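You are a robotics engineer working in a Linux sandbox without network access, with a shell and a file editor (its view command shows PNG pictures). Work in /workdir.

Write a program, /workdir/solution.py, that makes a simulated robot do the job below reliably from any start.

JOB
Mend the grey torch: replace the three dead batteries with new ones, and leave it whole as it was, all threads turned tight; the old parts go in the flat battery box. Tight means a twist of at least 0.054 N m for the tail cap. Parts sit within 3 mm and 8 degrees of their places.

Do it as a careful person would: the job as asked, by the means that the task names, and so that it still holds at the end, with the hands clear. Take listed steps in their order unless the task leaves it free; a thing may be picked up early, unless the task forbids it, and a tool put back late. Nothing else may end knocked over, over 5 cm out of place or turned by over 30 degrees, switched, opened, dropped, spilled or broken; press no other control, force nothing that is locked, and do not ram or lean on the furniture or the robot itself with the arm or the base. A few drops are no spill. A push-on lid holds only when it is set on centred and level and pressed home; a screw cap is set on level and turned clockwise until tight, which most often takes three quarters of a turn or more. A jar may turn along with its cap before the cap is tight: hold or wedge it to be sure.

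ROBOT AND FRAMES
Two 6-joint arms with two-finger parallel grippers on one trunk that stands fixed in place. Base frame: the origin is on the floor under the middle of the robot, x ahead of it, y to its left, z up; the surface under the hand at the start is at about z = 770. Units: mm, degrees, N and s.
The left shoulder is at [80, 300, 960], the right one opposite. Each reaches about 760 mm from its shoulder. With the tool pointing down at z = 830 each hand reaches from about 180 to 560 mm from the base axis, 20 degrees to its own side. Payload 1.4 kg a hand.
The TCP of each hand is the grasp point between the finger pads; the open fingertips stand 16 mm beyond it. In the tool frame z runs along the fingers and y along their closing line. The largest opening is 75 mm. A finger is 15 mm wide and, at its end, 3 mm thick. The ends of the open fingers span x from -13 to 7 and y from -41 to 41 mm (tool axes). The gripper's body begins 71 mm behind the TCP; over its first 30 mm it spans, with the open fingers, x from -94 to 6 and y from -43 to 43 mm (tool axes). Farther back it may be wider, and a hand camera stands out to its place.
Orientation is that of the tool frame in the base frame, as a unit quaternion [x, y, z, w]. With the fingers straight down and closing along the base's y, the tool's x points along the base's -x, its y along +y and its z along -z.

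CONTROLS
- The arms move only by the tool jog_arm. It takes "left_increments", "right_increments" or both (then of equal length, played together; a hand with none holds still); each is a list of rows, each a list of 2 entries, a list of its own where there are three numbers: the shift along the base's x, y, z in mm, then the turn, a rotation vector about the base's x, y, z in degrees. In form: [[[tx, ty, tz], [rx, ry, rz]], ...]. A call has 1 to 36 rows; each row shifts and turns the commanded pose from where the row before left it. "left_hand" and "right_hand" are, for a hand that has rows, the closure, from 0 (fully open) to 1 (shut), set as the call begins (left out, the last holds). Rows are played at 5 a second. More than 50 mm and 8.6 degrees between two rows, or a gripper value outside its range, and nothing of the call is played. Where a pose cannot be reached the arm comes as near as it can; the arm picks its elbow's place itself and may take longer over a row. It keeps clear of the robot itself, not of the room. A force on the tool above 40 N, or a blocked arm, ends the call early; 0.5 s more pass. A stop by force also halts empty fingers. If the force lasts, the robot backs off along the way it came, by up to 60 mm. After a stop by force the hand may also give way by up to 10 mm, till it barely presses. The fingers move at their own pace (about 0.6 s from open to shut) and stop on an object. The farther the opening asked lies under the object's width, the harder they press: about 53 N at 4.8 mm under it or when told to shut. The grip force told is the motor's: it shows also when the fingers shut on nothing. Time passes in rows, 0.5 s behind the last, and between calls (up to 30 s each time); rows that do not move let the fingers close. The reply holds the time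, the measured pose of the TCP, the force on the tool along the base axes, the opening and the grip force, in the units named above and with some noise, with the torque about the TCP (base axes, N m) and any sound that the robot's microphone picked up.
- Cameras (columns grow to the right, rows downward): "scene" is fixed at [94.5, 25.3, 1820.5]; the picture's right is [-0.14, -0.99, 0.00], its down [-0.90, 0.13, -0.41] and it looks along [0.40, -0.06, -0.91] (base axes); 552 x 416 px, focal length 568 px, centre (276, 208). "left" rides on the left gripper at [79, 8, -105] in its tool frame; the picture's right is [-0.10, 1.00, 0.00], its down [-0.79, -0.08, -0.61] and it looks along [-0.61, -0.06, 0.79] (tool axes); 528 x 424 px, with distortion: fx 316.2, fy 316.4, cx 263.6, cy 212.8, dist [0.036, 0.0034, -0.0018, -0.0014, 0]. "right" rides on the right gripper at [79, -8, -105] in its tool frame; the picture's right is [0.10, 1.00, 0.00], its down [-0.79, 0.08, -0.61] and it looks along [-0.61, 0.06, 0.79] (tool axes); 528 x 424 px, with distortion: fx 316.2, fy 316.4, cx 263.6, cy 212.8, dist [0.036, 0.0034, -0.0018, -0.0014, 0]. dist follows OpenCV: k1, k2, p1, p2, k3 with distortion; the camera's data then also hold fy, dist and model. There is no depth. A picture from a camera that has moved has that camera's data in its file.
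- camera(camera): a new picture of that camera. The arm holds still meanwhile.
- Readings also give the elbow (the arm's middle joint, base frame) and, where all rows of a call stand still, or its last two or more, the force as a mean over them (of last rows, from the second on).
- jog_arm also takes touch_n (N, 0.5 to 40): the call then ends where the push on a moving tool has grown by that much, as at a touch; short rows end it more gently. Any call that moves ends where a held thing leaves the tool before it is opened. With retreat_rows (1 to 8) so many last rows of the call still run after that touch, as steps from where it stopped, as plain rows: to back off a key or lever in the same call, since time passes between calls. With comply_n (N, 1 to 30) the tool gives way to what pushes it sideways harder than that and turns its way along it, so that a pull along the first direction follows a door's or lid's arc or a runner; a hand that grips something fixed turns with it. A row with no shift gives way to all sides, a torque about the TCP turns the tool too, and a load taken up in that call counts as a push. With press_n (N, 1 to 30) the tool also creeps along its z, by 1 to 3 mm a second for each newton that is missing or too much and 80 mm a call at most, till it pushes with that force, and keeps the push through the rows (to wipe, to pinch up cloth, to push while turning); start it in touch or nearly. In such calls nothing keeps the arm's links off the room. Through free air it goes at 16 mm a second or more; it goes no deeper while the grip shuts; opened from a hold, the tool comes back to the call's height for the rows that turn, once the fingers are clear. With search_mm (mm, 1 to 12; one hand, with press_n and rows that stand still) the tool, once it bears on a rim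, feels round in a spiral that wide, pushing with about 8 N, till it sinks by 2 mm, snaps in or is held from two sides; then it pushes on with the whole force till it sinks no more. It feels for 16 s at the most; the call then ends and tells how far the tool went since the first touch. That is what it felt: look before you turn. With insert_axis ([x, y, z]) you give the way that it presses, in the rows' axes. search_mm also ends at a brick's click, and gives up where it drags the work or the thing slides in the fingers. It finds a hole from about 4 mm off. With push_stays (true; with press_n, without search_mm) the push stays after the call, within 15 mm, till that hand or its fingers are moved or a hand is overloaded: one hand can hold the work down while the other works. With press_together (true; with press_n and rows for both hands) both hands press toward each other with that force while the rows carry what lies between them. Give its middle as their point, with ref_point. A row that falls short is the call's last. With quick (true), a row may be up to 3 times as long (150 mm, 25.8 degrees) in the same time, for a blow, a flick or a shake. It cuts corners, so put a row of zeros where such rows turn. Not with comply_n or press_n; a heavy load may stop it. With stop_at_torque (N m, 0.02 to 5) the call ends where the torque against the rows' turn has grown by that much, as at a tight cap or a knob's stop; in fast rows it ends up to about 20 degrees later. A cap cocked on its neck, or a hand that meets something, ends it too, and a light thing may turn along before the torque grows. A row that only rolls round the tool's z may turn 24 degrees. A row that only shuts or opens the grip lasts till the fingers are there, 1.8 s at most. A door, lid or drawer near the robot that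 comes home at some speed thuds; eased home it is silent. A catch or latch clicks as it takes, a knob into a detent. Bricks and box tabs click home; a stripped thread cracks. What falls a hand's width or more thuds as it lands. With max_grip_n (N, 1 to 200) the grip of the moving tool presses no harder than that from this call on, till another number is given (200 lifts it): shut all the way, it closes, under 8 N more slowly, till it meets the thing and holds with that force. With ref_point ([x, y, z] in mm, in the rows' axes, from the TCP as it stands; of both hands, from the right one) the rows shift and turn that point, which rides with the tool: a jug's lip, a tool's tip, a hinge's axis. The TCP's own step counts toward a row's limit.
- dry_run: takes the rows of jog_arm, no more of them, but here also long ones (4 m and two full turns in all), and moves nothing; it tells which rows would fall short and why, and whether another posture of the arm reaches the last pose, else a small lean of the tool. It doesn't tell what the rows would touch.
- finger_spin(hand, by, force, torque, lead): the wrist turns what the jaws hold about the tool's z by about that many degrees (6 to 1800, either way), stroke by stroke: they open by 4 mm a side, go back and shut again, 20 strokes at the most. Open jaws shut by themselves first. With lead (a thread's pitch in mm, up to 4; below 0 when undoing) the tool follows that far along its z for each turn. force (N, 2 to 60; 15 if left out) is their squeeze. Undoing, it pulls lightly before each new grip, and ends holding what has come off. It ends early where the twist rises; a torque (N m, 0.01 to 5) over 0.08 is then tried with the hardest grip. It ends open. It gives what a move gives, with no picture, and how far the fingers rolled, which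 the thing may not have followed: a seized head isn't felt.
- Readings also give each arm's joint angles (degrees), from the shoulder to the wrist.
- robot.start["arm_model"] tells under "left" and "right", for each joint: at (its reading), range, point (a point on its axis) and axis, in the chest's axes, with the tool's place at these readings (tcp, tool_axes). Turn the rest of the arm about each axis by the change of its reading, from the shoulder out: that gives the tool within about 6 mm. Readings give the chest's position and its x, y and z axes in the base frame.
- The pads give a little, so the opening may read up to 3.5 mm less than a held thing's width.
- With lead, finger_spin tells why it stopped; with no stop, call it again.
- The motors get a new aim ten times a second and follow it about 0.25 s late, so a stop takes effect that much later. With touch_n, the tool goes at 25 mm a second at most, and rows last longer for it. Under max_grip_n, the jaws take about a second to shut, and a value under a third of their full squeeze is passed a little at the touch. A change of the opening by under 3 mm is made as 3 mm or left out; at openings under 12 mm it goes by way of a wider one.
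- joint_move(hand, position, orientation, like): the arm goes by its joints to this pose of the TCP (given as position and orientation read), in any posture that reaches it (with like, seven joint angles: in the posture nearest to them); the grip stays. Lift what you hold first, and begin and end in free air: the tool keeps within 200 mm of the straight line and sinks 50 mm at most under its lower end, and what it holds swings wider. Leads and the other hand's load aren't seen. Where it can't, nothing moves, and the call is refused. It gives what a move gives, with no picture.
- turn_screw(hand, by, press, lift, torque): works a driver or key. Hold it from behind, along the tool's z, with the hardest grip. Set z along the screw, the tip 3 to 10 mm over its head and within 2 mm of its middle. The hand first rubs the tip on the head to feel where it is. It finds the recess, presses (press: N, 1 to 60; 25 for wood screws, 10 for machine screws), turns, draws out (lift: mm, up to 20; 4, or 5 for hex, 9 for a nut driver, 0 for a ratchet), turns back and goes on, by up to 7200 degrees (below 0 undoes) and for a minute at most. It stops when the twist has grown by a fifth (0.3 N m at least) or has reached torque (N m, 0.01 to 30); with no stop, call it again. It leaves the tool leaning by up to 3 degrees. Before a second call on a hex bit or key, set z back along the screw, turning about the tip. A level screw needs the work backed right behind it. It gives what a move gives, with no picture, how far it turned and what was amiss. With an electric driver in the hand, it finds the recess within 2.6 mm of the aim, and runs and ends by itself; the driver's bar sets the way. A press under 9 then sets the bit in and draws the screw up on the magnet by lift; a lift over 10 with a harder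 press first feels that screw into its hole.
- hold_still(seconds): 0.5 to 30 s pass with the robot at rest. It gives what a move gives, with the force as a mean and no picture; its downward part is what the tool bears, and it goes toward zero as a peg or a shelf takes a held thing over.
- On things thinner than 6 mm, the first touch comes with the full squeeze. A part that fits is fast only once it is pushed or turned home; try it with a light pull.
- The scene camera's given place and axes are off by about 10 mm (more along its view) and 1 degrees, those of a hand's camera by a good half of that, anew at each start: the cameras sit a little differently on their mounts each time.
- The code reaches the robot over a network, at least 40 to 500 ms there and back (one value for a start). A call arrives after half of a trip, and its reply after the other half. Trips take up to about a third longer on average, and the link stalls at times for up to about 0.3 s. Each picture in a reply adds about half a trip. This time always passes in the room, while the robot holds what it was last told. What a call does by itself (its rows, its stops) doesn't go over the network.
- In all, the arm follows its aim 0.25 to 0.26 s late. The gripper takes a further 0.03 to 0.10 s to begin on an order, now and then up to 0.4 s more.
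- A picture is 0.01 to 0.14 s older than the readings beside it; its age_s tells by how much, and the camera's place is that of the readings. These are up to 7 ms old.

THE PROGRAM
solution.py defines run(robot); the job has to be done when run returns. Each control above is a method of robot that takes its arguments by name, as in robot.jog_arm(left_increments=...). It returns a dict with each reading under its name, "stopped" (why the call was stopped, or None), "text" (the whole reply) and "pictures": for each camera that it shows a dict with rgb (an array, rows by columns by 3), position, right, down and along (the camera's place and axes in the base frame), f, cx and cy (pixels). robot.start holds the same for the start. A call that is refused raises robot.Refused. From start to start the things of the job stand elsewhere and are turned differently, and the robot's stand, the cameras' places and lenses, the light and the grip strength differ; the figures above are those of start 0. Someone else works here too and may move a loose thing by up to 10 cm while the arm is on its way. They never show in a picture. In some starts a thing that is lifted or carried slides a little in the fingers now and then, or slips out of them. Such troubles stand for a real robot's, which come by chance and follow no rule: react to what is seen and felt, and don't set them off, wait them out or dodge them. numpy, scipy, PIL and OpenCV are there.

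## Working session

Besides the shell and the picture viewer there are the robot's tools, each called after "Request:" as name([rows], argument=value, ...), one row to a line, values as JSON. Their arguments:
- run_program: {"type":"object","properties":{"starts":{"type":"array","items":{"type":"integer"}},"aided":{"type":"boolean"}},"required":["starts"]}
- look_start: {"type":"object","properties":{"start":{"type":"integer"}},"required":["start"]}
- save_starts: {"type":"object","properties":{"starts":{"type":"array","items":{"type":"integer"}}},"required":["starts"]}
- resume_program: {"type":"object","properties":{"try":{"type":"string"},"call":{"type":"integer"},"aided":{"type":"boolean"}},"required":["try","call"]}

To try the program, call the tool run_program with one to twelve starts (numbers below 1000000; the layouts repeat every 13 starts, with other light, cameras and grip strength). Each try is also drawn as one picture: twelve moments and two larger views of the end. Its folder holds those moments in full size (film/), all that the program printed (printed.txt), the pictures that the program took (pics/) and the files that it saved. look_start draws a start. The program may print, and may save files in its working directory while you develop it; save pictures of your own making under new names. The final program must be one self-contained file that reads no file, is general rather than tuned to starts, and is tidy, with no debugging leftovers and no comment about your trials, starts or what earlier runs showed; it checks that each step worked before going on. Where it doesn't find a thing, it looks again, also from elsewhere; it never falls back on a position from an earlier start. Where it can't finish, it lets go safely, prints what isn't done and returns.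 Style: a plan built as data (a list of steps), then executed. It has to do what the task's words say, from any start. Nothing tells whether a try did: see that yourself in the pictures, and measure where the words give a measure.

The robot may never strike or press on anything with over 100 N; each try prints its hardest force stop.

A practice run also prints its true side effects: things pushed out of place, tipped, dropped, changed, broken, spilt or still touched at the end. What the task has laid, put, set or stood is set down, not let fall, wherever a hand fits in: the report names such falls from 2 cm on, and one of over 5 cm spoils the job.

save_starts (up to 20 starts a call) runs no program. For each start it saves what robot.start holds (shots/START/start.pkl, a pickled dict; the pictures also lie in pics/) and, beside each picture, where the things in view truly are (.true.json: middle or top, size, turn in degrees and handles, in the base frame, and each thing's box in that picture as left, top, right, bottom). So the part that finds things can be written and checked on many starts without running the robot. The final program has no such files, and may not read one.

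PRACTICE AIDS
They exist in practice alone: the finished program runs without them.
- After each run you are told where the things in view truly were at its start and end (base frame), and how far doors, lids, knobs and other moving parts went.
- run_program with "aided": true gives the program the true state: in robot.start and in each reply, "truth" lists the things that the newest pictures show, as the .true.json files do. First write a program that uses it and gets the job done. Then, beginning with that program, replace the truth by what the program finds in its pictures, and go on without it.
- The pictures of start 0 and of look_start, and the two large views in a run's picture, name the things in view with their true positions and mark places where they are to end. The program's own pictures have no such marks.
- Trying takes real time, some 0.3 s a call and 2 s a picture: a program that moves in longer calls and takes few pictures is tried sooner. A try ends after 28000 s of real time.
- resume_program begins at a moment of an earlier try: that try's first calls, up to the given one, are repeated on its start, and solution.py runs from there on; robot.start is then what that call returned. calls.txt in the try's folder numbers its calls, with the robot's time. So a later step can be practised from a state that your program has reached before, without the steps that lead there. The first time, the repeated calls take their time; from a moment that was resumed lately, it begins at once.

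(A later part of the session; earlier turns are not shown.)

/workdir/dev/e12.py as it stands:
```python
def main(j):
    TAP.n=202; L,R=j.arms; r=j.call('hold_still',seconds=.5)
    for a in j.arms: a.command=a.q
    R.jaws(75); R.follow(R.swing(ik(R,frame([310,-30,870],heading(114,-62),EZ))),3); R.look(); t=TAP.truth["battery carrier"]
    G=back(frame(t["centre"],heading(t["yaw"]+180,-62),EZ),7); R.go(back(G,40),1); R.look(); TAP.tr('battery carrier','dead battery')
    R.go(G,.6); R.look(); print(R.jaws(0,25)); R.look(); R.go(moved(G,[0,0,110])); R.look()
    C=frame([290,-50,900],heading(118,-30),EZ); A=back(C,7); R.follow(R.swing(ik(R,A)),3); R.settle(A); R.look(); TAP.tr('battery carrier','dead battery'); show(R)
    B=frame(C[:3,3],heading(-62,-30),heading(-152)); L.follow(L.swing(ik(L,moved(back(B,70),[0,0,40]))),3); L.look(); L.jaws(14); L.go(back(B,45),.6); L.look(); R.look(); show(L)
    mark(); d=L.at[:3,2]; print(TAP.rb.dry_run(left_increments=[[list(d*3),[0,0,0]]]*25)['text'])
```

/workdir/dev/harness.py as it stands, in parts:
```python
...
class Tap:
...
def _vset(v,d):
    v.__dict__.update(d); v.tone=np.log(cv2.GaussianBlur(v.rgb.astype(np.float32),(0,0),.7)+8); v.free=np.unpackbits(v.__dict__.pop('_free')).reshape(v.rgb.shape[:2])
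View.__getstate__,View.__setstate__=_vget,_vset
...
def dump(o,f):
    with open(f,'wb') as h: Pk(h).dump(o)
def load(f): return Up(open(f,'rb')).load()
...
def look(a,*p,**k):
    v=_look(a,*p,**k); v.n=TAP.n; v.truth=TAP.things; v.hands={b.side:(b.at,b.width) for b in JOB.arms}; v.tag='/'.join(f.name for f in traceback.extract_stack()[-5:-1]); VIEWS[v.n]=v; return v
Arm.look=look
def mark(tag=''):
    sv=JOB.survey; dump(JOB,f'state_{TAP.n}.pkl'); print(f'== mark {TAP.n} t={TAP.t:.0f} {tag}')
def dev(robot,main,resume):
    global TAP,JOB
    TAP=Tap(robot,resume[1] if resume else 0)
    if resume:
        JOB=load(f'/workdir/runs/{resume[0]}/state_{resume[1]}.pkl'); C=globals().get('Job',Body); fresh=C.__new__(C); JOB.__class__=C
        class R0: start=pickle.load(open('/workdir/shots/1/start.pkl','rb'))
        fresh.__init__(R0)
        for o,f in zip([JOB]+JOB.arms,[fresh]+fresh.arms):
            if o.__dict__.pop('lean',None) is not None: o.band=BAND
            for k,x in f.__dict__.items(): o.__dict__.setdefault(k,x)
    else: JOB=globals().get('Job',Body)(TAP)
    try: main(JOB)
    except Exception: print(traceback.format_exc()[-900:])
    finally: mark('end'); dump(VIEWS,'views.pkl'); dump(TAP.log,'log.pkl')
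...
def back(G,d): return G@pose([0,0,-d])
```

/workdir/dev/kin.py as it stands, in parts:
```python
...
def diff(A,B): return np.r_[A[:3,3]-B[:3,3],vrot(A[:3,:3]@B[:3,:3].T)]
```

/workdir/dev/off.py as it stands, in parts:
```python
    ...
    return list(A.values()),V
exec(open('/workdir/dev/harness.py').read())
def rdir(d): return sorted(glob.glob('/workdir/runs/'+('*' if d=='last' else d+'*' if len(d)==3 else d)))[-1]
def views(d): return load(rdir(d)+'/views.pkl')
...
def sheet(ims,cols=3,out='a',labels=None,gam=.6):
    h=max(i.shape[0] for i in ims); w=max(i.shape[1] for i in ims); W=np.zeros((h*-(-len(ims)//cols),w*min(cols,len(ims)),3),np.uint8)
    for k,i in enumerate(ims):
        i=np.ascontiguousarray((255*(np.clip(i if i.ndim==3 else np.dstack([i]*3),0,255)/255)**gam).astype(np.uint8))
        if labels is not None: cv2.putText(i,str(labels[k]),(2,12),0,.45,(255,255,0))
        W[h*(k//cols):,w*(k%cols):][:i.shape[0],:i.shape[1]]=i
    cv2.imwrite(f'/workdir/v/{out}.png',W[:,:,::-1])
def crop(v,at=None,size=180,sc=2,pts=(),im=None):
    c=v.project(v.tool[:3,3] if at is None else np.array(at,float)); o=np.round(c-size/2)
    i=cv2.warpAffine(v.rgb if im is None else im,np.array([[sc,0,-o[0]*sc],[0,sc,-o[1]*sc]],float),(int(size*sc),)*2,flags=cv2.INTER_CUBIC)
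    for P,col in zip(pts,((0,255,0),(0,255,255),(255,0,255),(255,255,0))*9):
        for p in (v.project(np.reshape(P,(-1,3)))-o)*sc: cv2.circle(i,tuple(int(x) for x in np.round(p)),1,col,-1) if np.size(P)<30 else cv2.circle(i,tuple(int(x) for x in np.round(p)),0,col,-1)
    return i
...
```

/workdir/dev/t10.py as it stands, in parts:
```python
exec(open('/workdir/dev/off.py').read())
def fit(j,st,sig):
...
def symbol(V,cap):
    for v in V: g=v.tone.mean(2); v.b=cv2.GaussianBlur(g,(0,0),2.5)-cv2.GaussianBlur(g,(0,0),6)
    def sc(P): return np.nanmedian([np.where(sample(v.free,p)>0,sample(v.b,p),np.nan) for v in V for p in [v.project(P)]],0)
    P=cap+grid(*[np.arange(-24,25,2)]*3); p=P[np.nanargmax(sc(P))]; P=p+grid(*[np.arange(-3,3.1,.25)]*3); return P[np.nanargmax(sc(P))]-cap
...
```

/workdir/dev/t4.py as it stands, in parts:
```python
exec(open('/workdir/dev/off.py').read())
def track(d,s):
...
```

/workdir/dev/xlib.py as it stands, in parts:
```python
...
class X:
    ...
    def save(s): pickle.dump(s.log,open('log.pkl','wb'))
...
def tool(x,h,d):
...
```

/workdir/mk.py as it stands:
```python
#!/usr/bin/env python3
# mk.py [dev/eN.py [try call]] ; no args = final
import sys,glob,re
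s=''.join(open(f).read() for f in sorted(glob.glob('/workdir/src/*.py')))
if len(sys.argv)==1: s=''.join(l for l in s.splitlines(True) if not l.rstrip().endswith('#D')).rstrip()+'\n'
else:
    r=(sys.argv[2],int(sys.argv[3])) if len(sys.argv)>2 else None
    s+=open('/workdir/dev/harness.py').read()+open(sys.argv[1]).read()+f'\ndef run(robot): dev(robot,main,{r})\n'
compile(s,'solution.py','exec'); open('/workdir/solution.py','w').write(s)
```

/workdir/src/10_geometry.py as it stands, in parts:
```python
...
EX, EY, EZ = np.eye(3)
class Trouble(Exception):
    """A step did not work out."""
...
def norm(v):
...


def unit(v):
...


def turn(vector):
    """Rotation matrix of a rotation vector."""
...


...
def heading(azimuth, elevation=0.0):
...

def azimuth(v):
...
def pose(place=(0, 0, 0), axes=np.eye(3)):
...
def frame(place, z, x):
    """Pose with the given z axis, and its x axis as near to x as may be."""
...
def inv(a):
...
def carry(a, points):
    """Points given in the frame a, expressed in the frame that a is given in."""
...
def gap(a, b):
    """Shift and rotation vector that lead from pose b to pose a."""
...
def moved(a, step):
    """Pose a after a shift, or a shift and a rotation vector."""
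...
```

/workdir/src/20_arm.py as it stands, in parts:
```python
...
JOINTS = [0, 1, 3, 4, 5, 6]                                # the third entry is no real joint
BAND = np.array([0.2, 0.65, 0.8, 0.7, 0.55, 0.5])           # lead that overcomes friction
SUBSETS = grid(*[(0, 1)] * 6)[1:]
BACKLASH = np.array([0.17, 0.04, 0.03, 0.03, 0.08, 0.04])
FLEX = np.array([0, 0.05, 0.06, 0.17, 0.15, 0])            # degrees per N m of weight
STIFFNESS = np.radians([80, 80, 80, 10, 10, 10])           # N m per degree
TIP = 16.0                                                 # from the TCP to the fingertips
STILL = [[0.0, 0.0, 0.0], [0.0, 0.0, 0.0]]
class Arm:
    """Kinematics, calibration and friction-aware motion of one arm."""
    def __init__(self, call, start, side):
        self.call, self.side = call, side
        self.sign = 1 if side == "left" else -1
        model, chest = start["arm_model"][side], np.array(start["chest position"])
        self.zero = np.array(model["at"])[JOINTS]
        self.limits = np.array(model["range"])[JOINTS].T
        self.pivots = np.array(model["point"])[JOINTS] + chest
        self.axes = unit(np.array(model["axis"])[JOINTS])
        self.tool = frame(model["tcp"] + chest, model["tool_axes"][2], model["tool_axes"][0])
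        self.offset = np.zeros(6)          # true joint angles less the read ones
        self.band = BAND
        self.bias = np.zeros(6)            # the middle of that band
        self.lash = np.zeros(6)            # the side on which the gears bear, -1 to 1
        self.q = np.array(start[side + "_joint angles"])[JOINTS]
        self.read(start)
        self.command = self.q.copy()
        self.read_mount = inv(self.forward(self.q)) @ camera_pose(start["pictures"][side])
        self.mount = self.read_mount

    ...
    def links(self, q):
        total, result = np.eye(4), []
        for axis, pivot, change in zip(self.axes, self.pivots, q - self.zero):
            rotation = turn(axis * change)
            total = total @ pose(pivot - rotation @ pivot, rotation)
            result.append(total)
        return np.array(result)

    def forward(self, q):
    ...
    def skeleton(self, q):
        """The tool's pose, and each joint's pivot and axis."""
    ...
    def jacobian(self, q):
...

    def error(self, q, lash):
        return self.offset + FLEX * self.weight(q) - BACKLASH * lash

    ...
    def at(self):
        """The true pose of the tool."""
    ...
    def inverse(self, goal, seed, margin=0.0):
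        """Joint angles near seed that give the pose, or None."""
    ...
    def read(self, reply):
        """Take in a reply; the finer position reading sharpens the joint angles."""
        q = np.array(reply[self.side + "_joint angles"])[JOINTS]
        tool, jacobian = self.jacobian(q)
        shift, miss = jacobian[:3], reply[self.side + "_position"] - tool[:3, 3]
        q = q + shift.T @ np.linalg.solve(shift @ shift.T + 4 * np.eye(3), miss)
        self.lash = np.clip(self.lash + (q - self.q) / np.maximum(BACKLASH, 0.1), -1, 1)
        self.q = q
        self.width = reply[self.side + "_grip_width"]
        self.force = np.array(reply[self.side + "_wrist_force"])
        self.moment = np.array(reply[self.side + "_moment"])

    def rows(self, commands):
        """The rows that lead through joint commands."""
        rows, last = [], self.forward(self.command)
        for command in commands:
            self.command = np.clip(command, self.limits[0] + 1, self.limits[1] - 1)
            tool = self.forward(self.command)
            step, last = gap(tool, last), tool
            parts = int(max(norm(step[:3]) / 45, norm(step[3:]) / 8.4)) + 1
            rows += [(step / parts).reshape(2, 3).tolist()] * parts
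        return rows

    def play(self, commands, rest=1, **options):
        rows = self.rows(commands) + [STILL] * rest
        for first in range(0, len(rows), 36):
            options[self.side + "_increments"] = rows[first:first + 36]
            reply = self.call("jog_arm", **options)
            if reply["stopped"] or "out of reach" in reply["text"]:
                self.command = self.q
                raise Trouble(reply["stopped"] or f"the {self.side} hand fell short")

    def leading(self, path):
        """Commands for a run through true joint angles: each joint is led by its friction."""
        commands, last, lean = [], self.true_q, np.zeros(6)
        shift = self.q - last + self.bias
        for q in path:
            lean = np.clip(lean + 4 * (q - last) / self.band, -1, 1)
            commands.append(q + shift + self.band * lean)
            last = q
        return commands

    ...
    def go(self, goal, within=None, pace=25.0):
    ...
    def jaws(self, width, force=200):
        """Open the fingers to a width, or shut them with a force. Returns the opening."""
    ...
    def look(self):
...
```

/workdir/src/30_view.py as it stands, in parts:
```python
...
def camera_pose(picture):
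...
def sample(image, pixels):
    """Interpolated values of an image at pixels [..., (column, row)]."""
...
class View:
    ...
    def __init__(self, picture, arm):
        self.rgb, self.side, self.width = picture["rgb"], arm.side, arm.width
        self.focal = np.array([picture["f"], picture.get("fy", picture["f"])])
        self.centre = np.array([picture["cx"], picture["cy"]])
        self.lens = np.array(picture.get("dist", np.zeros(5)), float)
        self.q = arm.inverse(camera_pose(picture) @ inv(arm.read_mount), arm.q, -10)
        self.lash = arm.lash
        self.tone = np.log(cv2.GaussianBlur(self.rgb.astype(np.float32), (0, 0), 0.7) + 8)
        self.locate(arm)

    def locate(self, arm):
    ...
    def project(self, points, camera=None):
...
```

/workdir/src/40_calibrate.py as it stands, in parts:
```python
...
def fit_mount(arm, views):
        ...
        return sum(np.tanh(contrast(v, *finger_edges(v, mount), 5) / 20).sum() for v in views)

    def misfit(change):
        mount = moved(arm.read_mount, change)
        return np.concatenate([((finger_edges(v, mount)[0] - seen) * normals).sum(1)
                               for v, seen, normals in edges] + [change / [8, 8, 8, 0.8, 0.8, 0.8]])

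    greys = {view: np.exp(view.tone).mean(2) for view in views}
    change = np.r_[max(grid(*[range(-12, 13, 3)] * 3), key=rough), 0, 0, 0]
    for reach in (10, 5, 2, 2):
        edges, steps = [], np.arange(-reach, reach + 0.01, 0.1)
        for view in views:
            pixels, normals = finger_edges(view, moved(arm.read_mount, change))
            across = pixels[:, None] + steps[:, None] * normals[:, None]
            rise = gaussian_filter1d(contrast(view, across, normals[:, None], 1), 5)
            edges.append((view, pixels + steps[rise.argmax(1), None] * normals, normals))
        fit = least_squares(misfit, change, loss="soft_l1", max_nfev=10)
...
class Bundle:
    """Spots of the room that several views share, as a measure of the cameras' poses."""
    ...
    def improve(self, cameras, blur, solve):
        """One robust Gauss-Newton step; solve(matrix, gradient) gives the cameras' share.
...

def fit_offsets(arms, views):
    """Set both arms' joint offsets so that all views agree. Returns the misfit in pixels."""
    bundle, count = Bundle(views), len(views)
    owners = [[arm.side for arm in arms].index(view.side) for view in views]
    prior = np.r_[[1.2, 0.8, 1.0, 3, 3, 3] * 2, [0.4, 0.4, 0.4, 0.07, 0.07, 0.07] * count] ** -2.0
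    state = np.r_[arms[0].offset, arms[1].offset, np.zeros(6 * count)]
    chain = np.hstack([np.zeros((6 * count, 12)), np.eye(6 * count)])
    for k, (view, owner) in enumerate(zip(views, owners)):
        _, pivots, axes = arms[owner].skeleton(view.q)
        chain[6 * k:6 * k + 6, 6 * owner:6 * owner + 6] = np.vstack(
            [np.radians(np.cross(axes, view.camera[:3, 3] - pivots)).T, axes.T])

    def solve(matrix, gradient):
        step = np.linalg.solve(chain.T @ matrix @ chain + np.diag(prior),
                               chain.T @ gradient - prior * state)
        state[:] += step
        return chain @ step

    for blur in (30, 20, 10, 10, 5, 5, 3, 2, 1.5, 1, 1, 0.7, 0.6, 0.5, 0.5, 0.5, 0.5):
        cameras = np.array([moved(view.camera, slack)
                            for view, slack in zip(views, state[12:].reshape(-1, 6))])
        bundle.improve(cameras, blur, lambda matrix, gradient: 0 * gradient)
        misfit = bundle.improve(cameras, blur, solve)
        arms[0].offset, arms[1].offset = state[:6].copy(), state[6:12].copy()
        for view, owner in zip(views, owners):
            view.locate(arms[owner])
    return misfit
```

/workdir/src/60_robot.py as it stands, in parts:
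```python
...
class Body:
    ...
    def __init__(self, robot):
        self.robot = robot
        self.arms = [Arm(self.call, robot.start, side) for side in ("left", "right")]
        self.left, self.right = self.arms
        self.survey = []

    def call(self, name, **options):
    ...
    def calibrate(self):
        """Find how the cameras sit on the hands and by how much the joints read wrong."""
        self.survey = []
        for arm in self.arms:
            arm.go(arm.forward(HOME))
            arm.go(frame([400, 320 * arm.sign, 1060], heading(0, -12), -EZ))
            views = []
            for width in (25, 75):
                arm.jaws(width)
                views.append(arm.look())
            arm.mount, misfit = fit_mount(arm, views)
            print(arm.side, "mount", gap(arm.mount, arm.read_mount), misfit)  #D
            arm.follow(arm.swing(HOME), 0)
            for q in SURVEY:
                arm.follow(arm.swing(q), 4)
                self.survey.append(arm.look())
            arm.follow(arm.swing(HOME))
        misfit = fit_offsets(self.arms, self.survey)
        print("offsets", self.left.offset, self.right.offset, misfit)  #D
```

```bash
cd /workdir && python3 - <<'EOF'
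s=open('src/20_arm.py').read()
s=s.replace("BACKLASH = np.array([0.17, 0.04, 0.03, 0.03, 0.08, 0.04])","BACKLASH = np.array([0.165, 0.05, 0.02, 0.02, 0.06, 0.05])").replace("FLEX = np.array([0, 0.05, 0.06, 0.17, 0.15, 0])            #","FLEX = np.array([0, 0.043, 0.033, 0.29, 0.89, 0])          #")
s=s.replace("        self.offset = np.zeros(6)  ","        self.base = np.eye(4)              # from the readings' frame to the true one\n        self.offset = np.zeros(6)  ")
s=s.replace("total, result = np.eye(4), []","total, result = self.base, []")
s=s.replace('''        shift, miss = jacobian[:3], reply[self.side + "_position"] - tool[:3, 3]
''','''        shift, miss = jacobian[:3], carry(self.base, reply[self.side + "_position"]) - tool[:3, 3]
''')
s=s.replace("rows += [(step / parts).reshape(2, 3).tolist()] * parts","rows += [(step.reshape(2, 3) @ self.base[:3, :3] / parts).tolist()] * parts")
s=s.replace("        self.command = self.q.copy()\n","        self.command = self.first_q = self.q\n")
s=s.replace('''    def error(self, q, lash):''','''    def adjust(self, offset, seat):
        """Take joint offsets and the base's misplacement. The readings are zeroed on the
        TCP in the first pose, so there the wrist's offsets only turn the tool."""
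        self.offset, self.base = offset.copy(), np.eye(4)
        wrist = gap(self.forward(self.first_q), self.forward(self.first_q + offset * WRIST))
        foot = pose(self.pivots[0])
        self.base = moved(moved(foot, wrist[:3]), seat) @ inv(foot)

    def error(self, q, lash):''').replace("SUBSETS =","WRIST = np.array([0, 0, 0, 1, 1, 1])\nSUBSETS =",1)
open('src/20_arm.py','w').write(s)
s=open('src/30_view.py').read()
s=s.replace("arm.inverse(camera_pose(picture) @","arm.inverse(arm.base @ camera_pose(picture) @")
open('src/30_view.py','w').write(s)
s=open('src/40_calibrate.py').read()
a=s.index("def fit_offsets")
s=s[:a]+'''def fit_offsets(arms, views):
    """Adjust both arms' models so that all views agree.

    Returns the misfit in pixels, and the places of the spots that the views share."""
    bundle, count = Bundle(views), len(views)
    owners = [[arm.side for arm in arms].index(view.side) for view in views]
    spread = [0.4, 0.4, 0.4, 3, 3, 3, 2.4, 2.4, 2.4, 0.23, 0.23, 0.05] * 2
    prior = np.r_[spread, [0.3, 0.3, 0.3, 0.06, 0.06, 0.06] * count] ** -2.0
    state = np.zeros(len(prior))
    chain = np.hstack([np.zeros((6 * count, 24)), np.eye(6 * count)])
    for k, (view, owner) in enumerate(zip(views, owners)):
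        arm = arms[owner]
        _, pivots, axes = arm.skeleton(view.q)
        axes, levers = np.vstack([axes, np.eye(3)]), view.camera[:3, 3] - pivots[np.r_[:6, 0, 0, 0]]
        turns = np.vstack([np.radians(np.cross(axes, levers)).T, axes.T])
        turns[:3, :6] -= arm.jacobian(arm.first_q)[1][:3] * WRIST
        chain[6 * k:6 * k + 6, 12 * owner:12 * owner + 12] = np.c_[
            turns[:, :6], np.eye(6, 3), turns[:, 6:]]

    def solve(matrix, gradient):
        step = np.linalg.solve(chain.T @ matrix @ chain + np.diag(prior),
                               chain.T @ gradient - prior * state)
        state[:] += step
        return chain @ step

    for blur in (30, 20, 10, 10, 5, 5, 3, 2, 1.5, 1, 1, 0.7, 0.6, 0.5, 0.5, 0.5, 0.5):
        cameras = np.array([moved(view.camera, slack)
                            for view, slack in zip(views, state[24:].reshape(-1, 6))])
        bundle.improve(cameras, blur, lambda matrix, gradient: 0 * gradient)
        misfit = bundle.improve(cameras, blur, solve)
        for arm, (offset, seat) in zip(arms, state[:24].reshape(2, 2, 6)):
            arm.adjust(offset, seat)
        for view, owner in zip(views, owners):
            view.locate(arms[owner])
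    return misfit, bundle.places[np.bincount(bundle.spot) >= 5]


'''
s=s.replace("range(-12, 13, 3)","range(-18, 19, 3)")
open('src/40_calibrate.py','w').write(s)
s=open('src/60_robot.py').read()
s=s.replace("        misfit = fit_offsets(","        misfit, self.spots = fit_offsets(")
open('src/60_robot.py','w').write(s)
EOF
cat > dev/recal.py <<'EOF'
__name__='x'; exec(open('/workdir/dev/t10.py').read())
for s in range(12):
    j=state(f'014_start{s}',72); st=pickle.load(open(f'shots/{s}/start.pkl','rb'))
    for a in j.arms: a.first_q=np.array(st[a.side+'_joint angles'])[JOINTS]; a.adjust(np.zeros(6),np.zeros(6)); a.band=BAND; a.bias=np.zeros(6); a.__dict__.pop('lean',0)
    for v in j.survey: v.locate(j.arms[v.side=='right'])
    e,j.spots=fit_offsets(j.arms,j.survey); j.robot=Tap.__new__(Tap); dump(j,f'runs/014_start{s}/state_72.pkl')
    cap=[t['centre'] for v in j.survey for t in v.truth if t['name']=='tail cap'][0]+8*EZ
    print(s,round(e,2),len(j.spots),symbol(j.survey,cap))
EOF
python3 dev/recal.py 2>/dev/null
python3 - <<'EOF'
s=open('/workdir/dev/e12.py').read()
s=s.replace("-62),EZ","-66),EZ").replace("    mark(); d=L.at[:3,2]; print(TAP.rb.dry_run(left_increments=[[list(d*3),[0,0,0]]]*25)['text'])\n","")
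open('/workdir/dev/e12.py','w').write(s)
EOF
./mk.py dev/e12.py 014_start1 72
```

```text
0 0.26 658 [-1.5  -2.   -3.25]
1 0.28 515 [-4.25 -1.75 -2.75]
2 0.26 495 [-4.5  1.  -1.5]
3 0.28 462 [ -2.   -10.75   0.75]
4 0.26 617 [-3.25 -0.5  -3.5 ]
5 0.24 680 [-3.   -2.25 -3.  ]
6 0.26 628 [-3.75  0.   -5.5 ]
7 0.27 387 [-3.25  0.25 -2.25]
8 0.24 609 [-3.75 -1.75 -1.75]
9 0.24 569 [-4.5  1.5 -3.5]
10 0.27 506 [ 1.5  -1.25 -3.75]
11 0.26 442 [-6.   -4.25 -2.25]
```

Request:
resume_program(try="018_start1", call=202, aided=true)

```text
start 1: the program ran to its end; ended at 343 s after 63 calls; force stops 0; side effects: torch/cap on the floor; torch carrier is still touched; picture: runs/021_start1/film.png
truly, at the start (base frame, mm): torch middle [342.0, 147.0, 822.0], turned -41.0 degrees; new white battery middle [408.0, 299.0, 798.0], turned 150.0 degrees; new white battery middle [409.0, 254.0, 798.0], turned 150.0 degrees; new white battery middle [410.0, 209.0, 798.0], turned 150.0 degrees; tail cap middle [342.0, 147.0, 867.0], turned -41.0 degrees; lower case middle [415.0, -355.0, 796.0], turned -90.0 degrees; battery stand middle [427.0, 254.0, 781.0], turned -89.0 degrees; assembly board middle [355.0, -355.0, 779.0], turned -90.0 degrees; dynamo middle [415.0, -220.0, 791.0], turned -90.0 degrees; upper case middle [305.0, -355.0, 792.0], turned -90.0 degrees; middle gear middle [310.0, -220.0, 786.0], turned -90.0 degrees; untested alkaline battery middle [539.0, -317.0, 779.0], turned 157.0 degrees; test battery box middle [542.0, -330.0, 791.0], turned -95.0 degrees; small gear middle [415.0, -155.0, 788.0], turned -90.0 degrees; untested alkaline battery middle [550.0, -295.0, 779.0], turned -3.0 degrees; untested alkaline battery middle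 [542.0, -356.0, 779.0], turned 17.0 degrees
truly, at the end (base frame, mm): battery carrier middle [292.0, -46.0, 902.0], turned -62.0 degrees; torch middle [428.0, -27.0, 786.0], turned -69.0 degrees; new white battery middle [408.0, 299.0, 798.0], turned 150.0 degrees; new white battery middle [409.0, 254.0, 798.0], turned 150.0 degrees; new white battery middle [410.0, 209.0, 798.0], turned 150.0 degrees; dead battery middle [296.0, -51.0, 904.0], turned 28.0 degrees; dead battery middle [287.0, -43.0, 906.0], turned -152.0 degrees; dead battery middle [292.0, -45.0, 895.0], turned 28.0 degrees; grey torch carrier first contact spring middle [275.0, -63.0, 904.0], slid to 1.2 (shut 0.0, open 3.0); grey torch carrier second contact spring middle [308.0, -31.0, 907.0], slid to 1.2 (shut 0.0, open 3.0); storage cell middle [325.0, -103.0, 789.0], turned -90.0 degrees; drive gear middle [310.0, -155.0, 792.0], turned -90.0 degrees; storage cell middle [405.0, -103.0, 789.0], turned -90.0 degrees; small gear middle [415.0, -155.0, 788.0], turned -90.0 degrees; middle gear middle [310.0, -220.0, 786.0], turned -90.0 degrees; grey torch zoom head middle [462.0, -14.0, 786.0], slid to 0.3 (shut 0.0, open 14.0)
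truly, parts that move: grey torch carrier first contact spring slides from 0 (shut) to 3 (open) mm: 1.1 at the start, 1.1 to 1.2 on the way, 1.2 at the end; grey torch carrier second contact spring slides from 0 (shut) to 3 (open) mm: 1.1 at the start, 1.1 to 1.2 on the way, 1.2 at the end; grey torch zoom head slides from 0 (shut) to 14 (open) mm: 0.3 at the start, 0.3 to 0.3 on the way, 0.3 at the end
    T battery carrier [299.0, -3.0, 782.0] yaw -66.0 tilt 90 [765.0, 798.0] 
    T dead battery [302.0, -6.0, 787.0] yaw 23.0 tilt 34 [780.0, 794.0] 
    T dead battery [294.0, 2.0, 782.0] yaw -157.0 tilt 86 [777.0, 788.0] 
52.9
    T battery carrier [292.0, -46.0, 901.0] yaw -62.0 tilt 90 [886.0, 917.0] 
    T dead battery [296.0, -51.0, 904.0] yaw 28.0 tilt 69 [897.0, 910.0] 
    T dead battery [287.0, -42.0, 905.0] yaw -152.0 tilt 51 [898.0, 913.0] 
 # 245 right [292.84 -55.29 903.6 ] q [ 18.6  27.6 116.9  47.1  32.4  73.3] F [ 0.9  0.2 -0.4] M [-0.09 -0.04  0.06] w 52.9
 # 265 left [271.87 -15.36 922.32] q [ 42.2  -5.4 152.6 -29.2  70.6  79.5] F [-1.2  1.7  0.2] M [0.04 0.1  0.  ] w 14.0
== mark 265 t=343 end
```

```bash
cd /workdir && ./sv.py last 220 2.4 3 2:4 5:
```

```text
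(no output)
```

View /workdir/v/a.png

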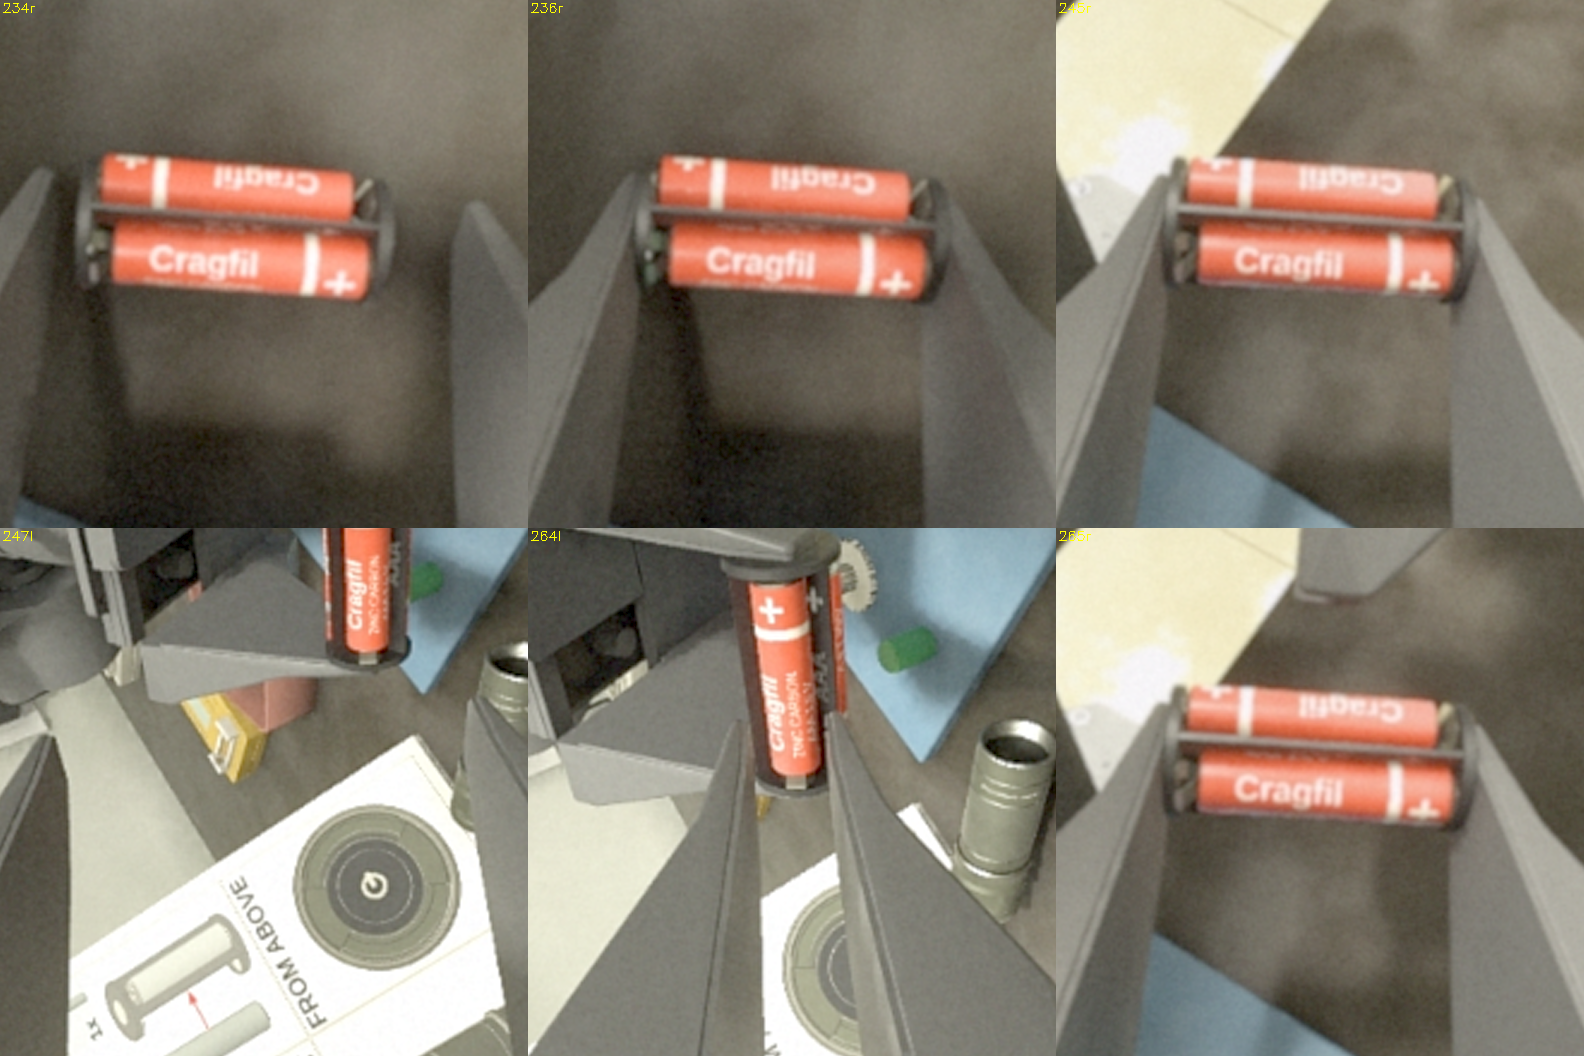

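```bash
cd /workdir; cat > src/45_shapes.py <<'EOF'
# ---------------------------------------------------------------- shapes in pictures

def in_hand(points, width):
    """Which points of the tool frame lie within the fingers or the gripper's body."""
    x, y, z = np.moveaxis(points, -1, 0)
    out = np.abs(y) - width / 2
    finger = ((z < TIP + 0.7) & (z > -71) & (x < 6.5) & (x > -75) & (x + 7 > 0.88 * (z - TIP))
              & (out > 0) & (out < np.maximum(6.3 - 0.175 * z, 3.5 - 0.41 * z)))
    return finger | ((np.abs(z + 85) < 22) & (np.abs(x + 44) < 50) & (np.abs(y) < 45))


class Shape:
    """A thing made of rods along its z axis: (x, y, radius, lower end, upper end, paint)."""

    def __init__(self, *rods, fins=()):
        self.rods, self.fins = rods, fins

    def holds(self, points):
        inside = np.zeros(points.shape[:-1], bool)
        for x, y, radius, low, high, _ in self.rods:
            inside |= ((norm(points[..., :2] - (x, y)) < radius - 0.2)
                       & (points[..., 2] > low + 0.1) & (points[..., 2] < high - 0.1))
        for fin in self.fins:
            local = points @ turn(EZ * fin) - FIN[0] / 2 * EX
            inside |= (np.abs(local) < FIN / 2 - 0.05).all(-1)
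        return inside

    def edges(self, eye):
        """Short pieces of the outline as seen from eye: points, outward ways and paint."""
        def pieces(points, outward, paint):
            outward = np.broadcast_to(outward, points.shape)
            return [(p, o.mean(0), paint)
                    for p, o in zip(points.reshape(-1, 6, 3), outward.reshape(-1, 6, 3))]

        def along(low, high):
            return np.linspace(low + 0.5, high - 0.5, 6 * round((high - low) / 7))[:, None] * EZ

        result = []
        for x, y, radius, low, high, paint in self.rods:
            middle = np.array([x, y, 0])
            facing = azimuth(eye - middle)
            half = np.degrees(np.arccos(min(1, radius / norm((eye - middle)[:2]))))
            for way in heading(facing - half), heading(facing + half):
                result += pieces(middle + radius * way + along(low, high), way, paint)
            arc = np.linspace(-60, 60, 18) if paint else np.arange(0, 360, 5)
            ways = np.array([heading(facing + step) for step in arc])
            for end, way in (low, -EZ), (high, EZ):
                result += pieces(middle + radius * ways + end * EZ, way, paint)
        for fin, side in itertools.product(self.fins, (-1, 1)):
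            way = side * heading(fin + 90)
            result += pieces(FIN[0] * heading(fin) + FIN[1] / 2 * way + along(-22, 22), way, None)
        return result


class Outline:
    """A shape's visible edges in one view, and how the picture looks across each of them."""

    def __init__(self, shape, where, view, reach):
        eye = carry(inv(where), view.camera[:3, 3])
        points, outward, paints = map(np.array, zip(*shape.edges(eye)))
        ends = points[:, [0, 2, 5], None]
        sight = ends + unit(eye - ends) * np.r_[0.6:25:0.6, 25:100:2][:, None]
        hidden = shape.holds(sight)
        for tool, width in view.hands:
            hidden |= in_hand(carry(inv(tool) @ where, sight), width)
        pixels = view.project(carry(where, points))
        seen = ~hidden.any((1, 2)) & (sample(view.free, pixels) > 0).all(1)
        self.view, self.points, pixels, self.reach = view, points[seen], pixels[seen], reach
        self.middles = self.points.mean(1)
        self.pixels = view.project(carry(where, self.middles))
        normals = unit(pixels[:, -1] - pixels[:, 0])[:, ::-1] * [1, -1]
        beyond = view.project(carry(where, self.middles + outward[seen])) - self.pixels
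        self.normals = normals * np.where((beyond * normals).sum(1) < 0, -1, 1)[:, None]
        steps = np.arange(-4 * reach - 4, 4 * reach + 5) / 4
        across = pixels[:, :, None] + steps[:, None] * self.normals[:, None, None]
        tones = sample(view.tone, across).mean(1)
        drop = tones[:, :-8] - tones[:, 8:]
        contrast = norm(drop) / 0.2
        for paint, weights in PAINTS.items():
            contrast = np.where((paints[seen] == paint)[:, None], np.maximum(drop @ weights, 0),
                                contrast)
        self.scores = np.log1p(contrast)

    def score(self, poses, blur):
        """For each pose, how much of an edge lies under the outline."""
        places = np.einsum("nij,mj->nmi", poses[:, :3, :3], self.middles) + poses[:, None, :3, 3]
        shifts = ((self.view.project(places) - self.pixels) * self.normals).sum(2)
        scores = gaussian_filter1d(self.scores, 4 * blur)
        scores[:, [0, -1]] = np.median(scores, 1, keepdims=True)
        rows = np.broadcast_to(np.arange(len(scores)), shifts.shape)
        return sample(scores.astype(np.float32),
                      np.stack([4 * (shifts + self.reach), rows], -1)).sum(1)


def fit_shape(shape, guess, spread, views):
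    """The pose near guess at which the shape's outline suits the views best.

    spread tells how far off the guess may be, along and about its own axes. Returns the
    pose and the mean strength of the edges there."""
    def poses(steps):
        result = np.tile(np.eye(4), (len(steps), 1, 1))
        result[:, :3, 3] = steps[:, :3] * spread[:3]
        result[:, :3, :3] = Rotation.from_rotvec(steps[:, 3:] * spread[3:], True).as_matrix()
        return guess @ result

    spread, random = np.array(spread, float), np.random.default_rng(0)
    mean, scatter = np.zeros(6), np.eye(6)
    for blur in (2, 1.2, 0.7, 0.4):
        outlines = [Outline(shape, poses(mean[None])[0], view, 40 if blur > 1 else 12)
                    for view in views]
        outlines = [outline for outline in outlines if len(outline.points)]
        if not outlines:
            return guess, 0.0
        for _ in range(3):
            steps = random.multivariate_normal(mean, scatter + 5e-4 * blur * np.eye(6), 700)
            scores = sum(outline.score(poses(steps), blur) for outline in outlines)
            best = np.argsort(0.25 * norm(steps) ** 2 - scores)[:50]
            mean, scatter = steps[best].mean(0), 1.5 * np.cov(steps[best].T)
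    return poses(mean[None])[0], scores[best].mean() / sum(len(o.points) for o in outlines)


PAINTS = {"red": np.array([6.0, -3, -3]), "white": np.array([2.0, 0, 6])}
FIN = np.array([11.5, 1.0, 49])
SLOTS = (0, 120, 240)
SEAT = 6.6


def carrier_shape(paints):
    discs = [(0, 0, 12, -26.2, -24.2, None), (0, 0, 12, 24.2, 26.2, None)]
    cells = [(*SEAT * heading(slot)[:2], 5.2, -21.5, 21.5, paint)
             for slot, paint in zip(SLOTS, paints) if paint]
    return Shape(*discs, *cells, fins=np.add(SLOTS, 60))


EOF
python3 - <<'EOF'
s=open('dev/harness.py').read()
s=s.replace(" v.hands={b.side:(b.at,b.width) for b in JOB.arms};","")
s=s.replace("    v.__dict__.update(d);","    if isinstance(d.get('hands'),dict): d['hands']=list(d['hands'].values())\n    v.__dict__.update(d);")
s=s.replace("    else: JOB=globals()","        JOB.left.other,JOB.right.other=JOB.right,JOB.left\n    else: JOB=globals()")
open('dev/harness.py','w').write(s)
s=open('src/30_view.py').read()
s=s.replace("        self.lash = arm.lash\n","        self.lash = arm.lash\n        self.hands = [(each.at, each.width) for each in (arm, arm.other)]\n")
open('src/30_view.py','w').write(s)
s=open('src/20_arm.py').read()
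s=s.replace("self.call, self.side = call, side","self.call, self.side, self.other = call, side, None")
open('src/20_arm.py','w').write(s)
s=open('src/60_robot.py').read()
s=s.replace("        self.left, self.right = self.arms\n","        self.left, self.right = self.arms\n        self.left.other, self.right.other = self.right, self.left\n")
open('src/60_robot.py','w').write(s)
open('dev/off.py','a').write('''def over(shape,T,v,size=140,sc=3.5): return crop(v,T[:3,3],size,sc,[carry(T,Outline(shape,T,v,2).points)])
''')
EOF
cat > dev/t12.py <<'EOF'
exec(open('/workdir/dev/off.py').read())
V=views('021'); a,b=V[265],V[264]; S=carrier_shape(['red']*3)
G=a.tool@frame([0,0,7],EY,[np.sin(1.05),0,np.cos(1.05)]); ims=[]
for W in ([a],[b],[a,b]):
    t=time.time(); T,s=fit_shape(S,G,[3,3,2,2,2,15],W); print(gap(inv(G)@T,np.eye(4)),s,time.time()-t); ims+=[over(S,T,v,150,5) for v in W]
sheet(ims,2)
EOF
python3 dev/t12.py
```

```text
[ 2.77  0.54  0.8   0.25  0.34 18.11] 0.9252859 0.15946435928344727
[-0.64 -1.97  0.87  1.4   0.28  7.42] 1.0863047 0.1785445213317871
[ 1.6  -2.09 -0.07  1.84  0.09  6.43] 0.95791173 0.33090686798095703
```

View /workdir/v/a.png

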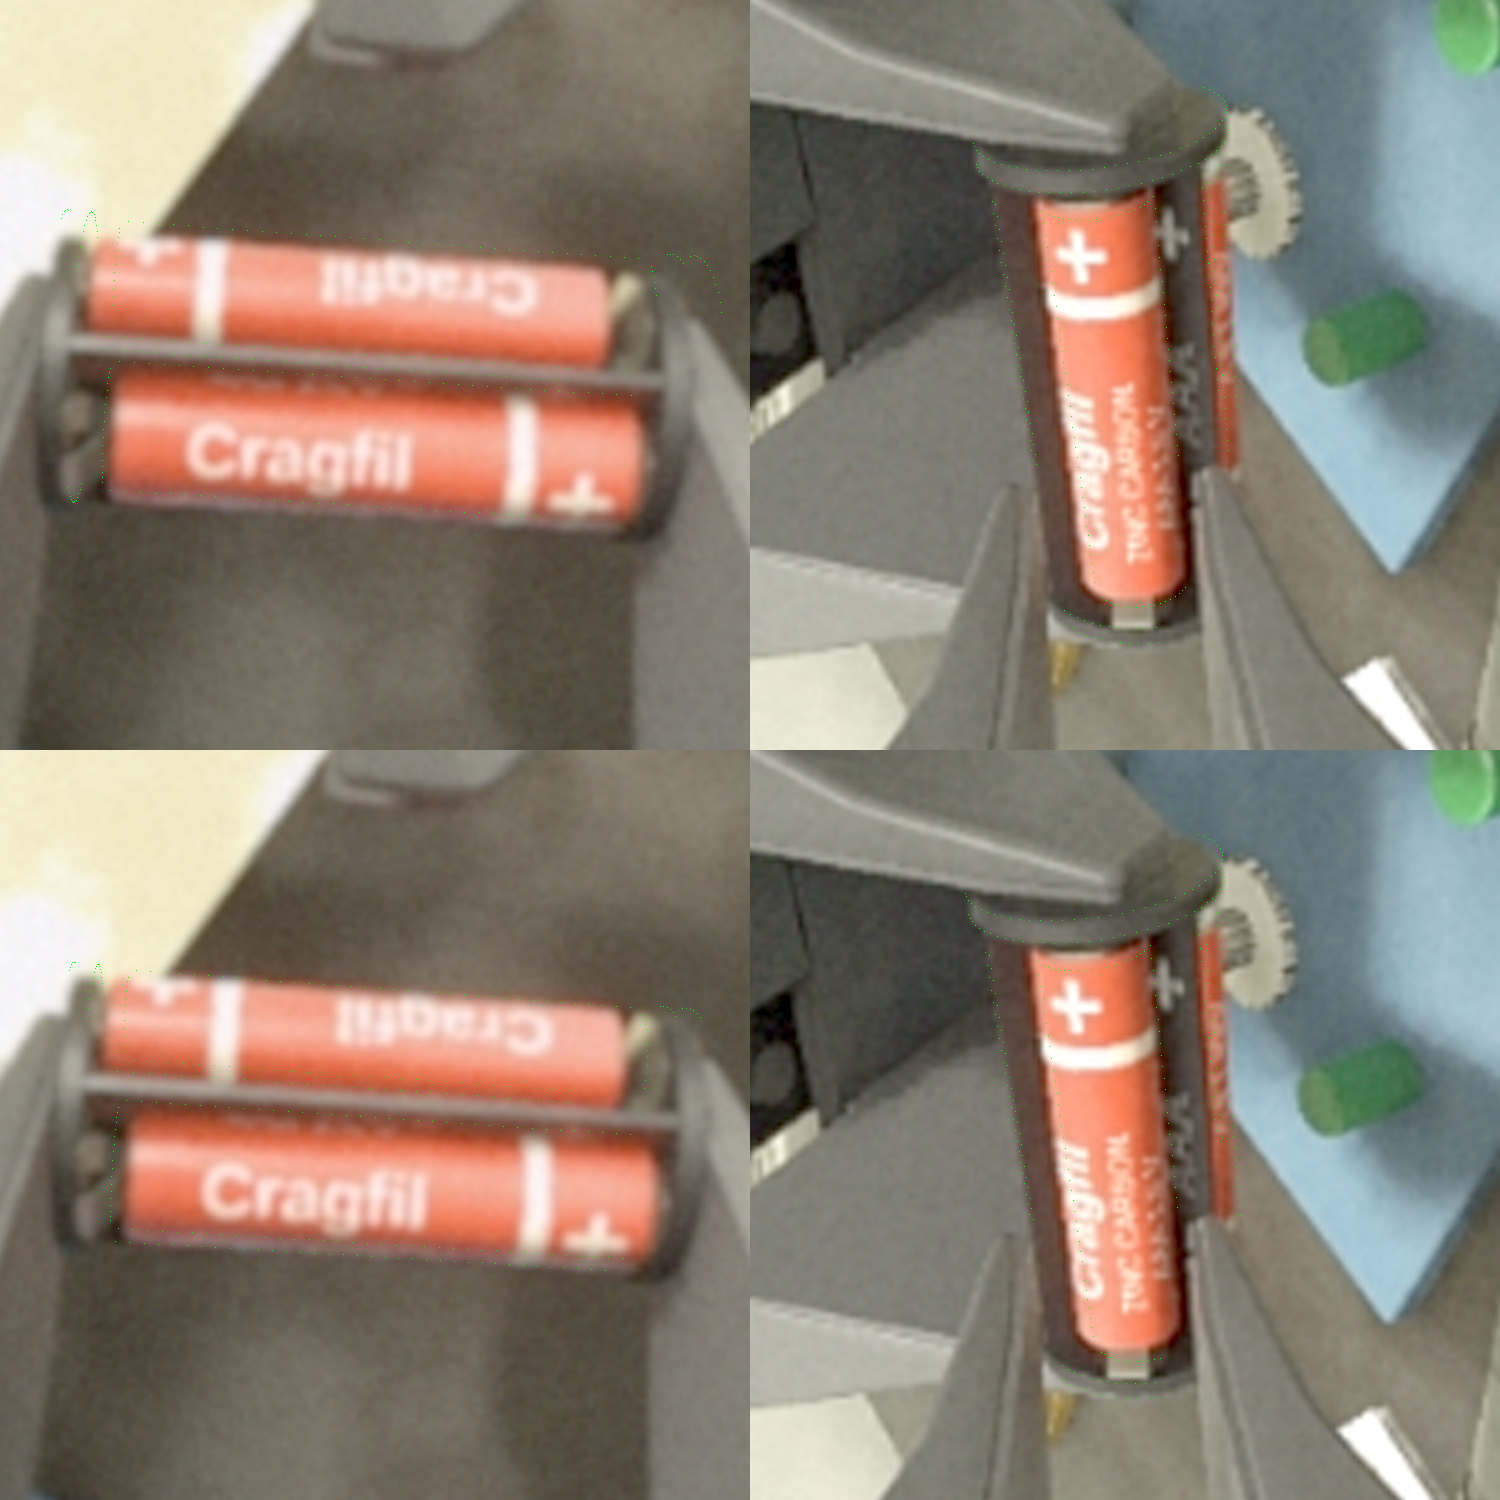

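```bash
cd /workdir && cat > dev/t13.py <<'EOF'
__name__='x'; exec(open('/workdir/dev/t4.py').read())
for s in (0,1,5,9):
    T=track(f'014_start{s}',s); log={n:r for n,_,_,r in load(f'runs/014_start{s}/log.pkl')}; st=pickle.load(open(f'shots/{s}/start.pkl','rb'))
    for side in('left','right'):
        a=Arm(None,st,side); U=[t for t in T if t[1]==side and len(t[3])]; X=[];Y=[]
        for n,_,_,P,c,q in U:
            J=a.jacobian(q)[1]; X.append(c-q); Y.append(np.degrees(J[:3]).T@log[n][side+'_wrist_force']/1000+J[3:].T@log[n][side+'_moment'])
        X,Y=np.array(X),np.array(Y); print(s,side,np.array([np.degrees(np.polyfit(X[:,j],Y[:,j],1)[0]) for j in range(6)]),np.array([np.corrcoef(X[:,j],Y[:,j])[0,1] for j in range(6)]))
EOF
python3 dev/t13.py
```

```text
0 left [-34.78   0.99 -77.49  16.39   0.92  -3.55] [-0.59  0.02 -0.84  0.36  0.06 -0.44]
0 right [-42.25   6.95 -76.97  21.5    2.04  -5.6 ] [-0.6   0.18 -0.9   0.45  0.16 -0.63]
1 left [-51.81   5.5  -86.83  20.77  -0.77  -5.18] [-0.54  0.15 -0.88  0.37 -0.05 -0.51]
1 right [-67.46   3.65 -79.59  19.21   2.81  -6.14] [-0.73  0.1  -0.91  0.4   0.16 -0.61]
5 left [-31.55   8.95 -96.63  16.     0.83  -4.69] [-0.36  0.25 -0.89  0.3   0.05 -0.49]
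5 right [-58.85   2.54 -85.74  16.28   4.31  -6.24] [-0.72  0.07 -0.88  0.39  0.31 -0.59]
9 left [-39.69   2.84 -86.42  16.62   0.43  -5.29] [-0.54  0.08 -0.94  0.43  0.03 -0.62]
9 right [-34.15   4.13 -92.03  12.85   0.73  -3.89] [-0.47  0.11 -0.92  0.3   0.05 -0.44]
```

```bash
cd /workdir && python3 - <<'EOF'
s=open('src/20_arm.py').read()
a=s.index("    def play(self"); b=s.index("    def leading(self")
s=s[:a]+'''    def play(self, commands, rest=1, others=(), **options):
        """Run through joint commands; others are commands for the other arm meanwhile."""
        rows = {self: self.rows(commands)}
        if len(others):
            rows[self.other] = self.other.rows(others)
        count = max(map(len, rows.values())) + rest
        for first in range(0, count, 36):
            for arm in rows:
                padded = rows[arm] + [STILL] * (count - len(rows[arm]))
                options[arm.side + "_increments"] = padded[first:first + 36]
            reply = self.call("jog_arm", **options)
            if reply["stopped"] or "out of reach" in reply["text"]:
                for arm in rows:
                    arm.command = arm.q
                raise Trouble(reply["stopped"] or f"the {self.side} hand fell short")

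    def strain(self, force, moment=(0, 0, 0), point=None):
        """The lead of the joints' commands with which the tool exerts a force at a point."""
        tool, jacobian = self.jacobian(self.true_q)
        if point is not None:
            moment = moment + np.cross(point - tool[:3, 3], force) / 1000
        return jacobian.T @ np.r_[np.degrees(force) / 1000, moment] / STIFFNESS

'''+s[b:]
open('src/20_arm.py','w').write(s)
EOF
cat > dev/e13.py <<'EOF'
def main(j):
    L,R=j.arms; S=carrier_shape(['red']*3); G=R.at@frame([0,0,7],EY,heading(0,30)); R.jaws(0)
    C,s=fit_shape(S,G,[3,3,2,2,2,15],[L.look()]); B=frame(C[:3,3],-C[:3,0],C[:3,2]*np.sign(C[:3,2]@L.at[:3,0]))
    L.jaws(32); L.go(back(B,30),.8); L.go(back(B,5),.8); L.look(); print(L.jaws(0)); L.look(); R.look()
    q=[a.q+a.bias for a in j.arms]; rng=np.random.default_rng(0); D=[]
    for k in range(40):
        F=unit(rng.normal(size=3))*7; p=C[:3,3]
        c=[np.linspace(a.command,x+a.strain(s*F,point=p),4)[1:] for a,x,s in zip(j.arms,q,(1,-1))]
        L.play(c[0],3,c[1]); D.append([[a.command-a.bias,a.q] for a in j.arms])
        if k<6: print(F,L.at[:3,3],L.force,R.force,L.width,R.width)
    np.save('D.npy',D); L.look(); R.look()
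EOF
./mk.py dev/e13.py 021_start1 265
cat > dev/t14.py <<'EOF'
exec(open('/workdir/dev/off.py').read())
d=sorted(glob.glob('runs/*/D.npy'))[-1]; D=np.load(d); j=state(d.split('/')[1]); JJ=[]
for row in D:
    p=j.left.forward(row[0,1]+j.left.offset)[:3,3]; M=[]
    for a,(c,q) in zip(j.arms,row): _,pv,ax=a.skeleton(q+a.offset); M.append(a.sign*np.c_[np.cross(ax,p-pv)/1000,ax])
    JJ.append(np.vstack(M))
lag=(D[:,:,0]-D[:,:,1]).reshape(-1,12); fr=np.tanh(np.diff(D[:,:,1],axis=0,prepend=D[:1,:,1])*3)*BAND
def res(x):
    K=np.radians(np.tile(np.insert(np.exp(x[:5]),2,80),2)); r=[]
    for J,l in zip(JJ,lag-x[5]*fr.reshape(-1,12)): A=J/K[:,None]; r.append(l-A@np.linalg.lstsq(A,l,rcond=None)[0])
    return np.ravel(r)
f=least_squares(res,np.r_[np.log([80,80,10,10,10]),1]); print(np.exp(f.x[:5]),f.x[5],f.fun.std(),lag.std(0))
EOF
```

```text
(no output)
```

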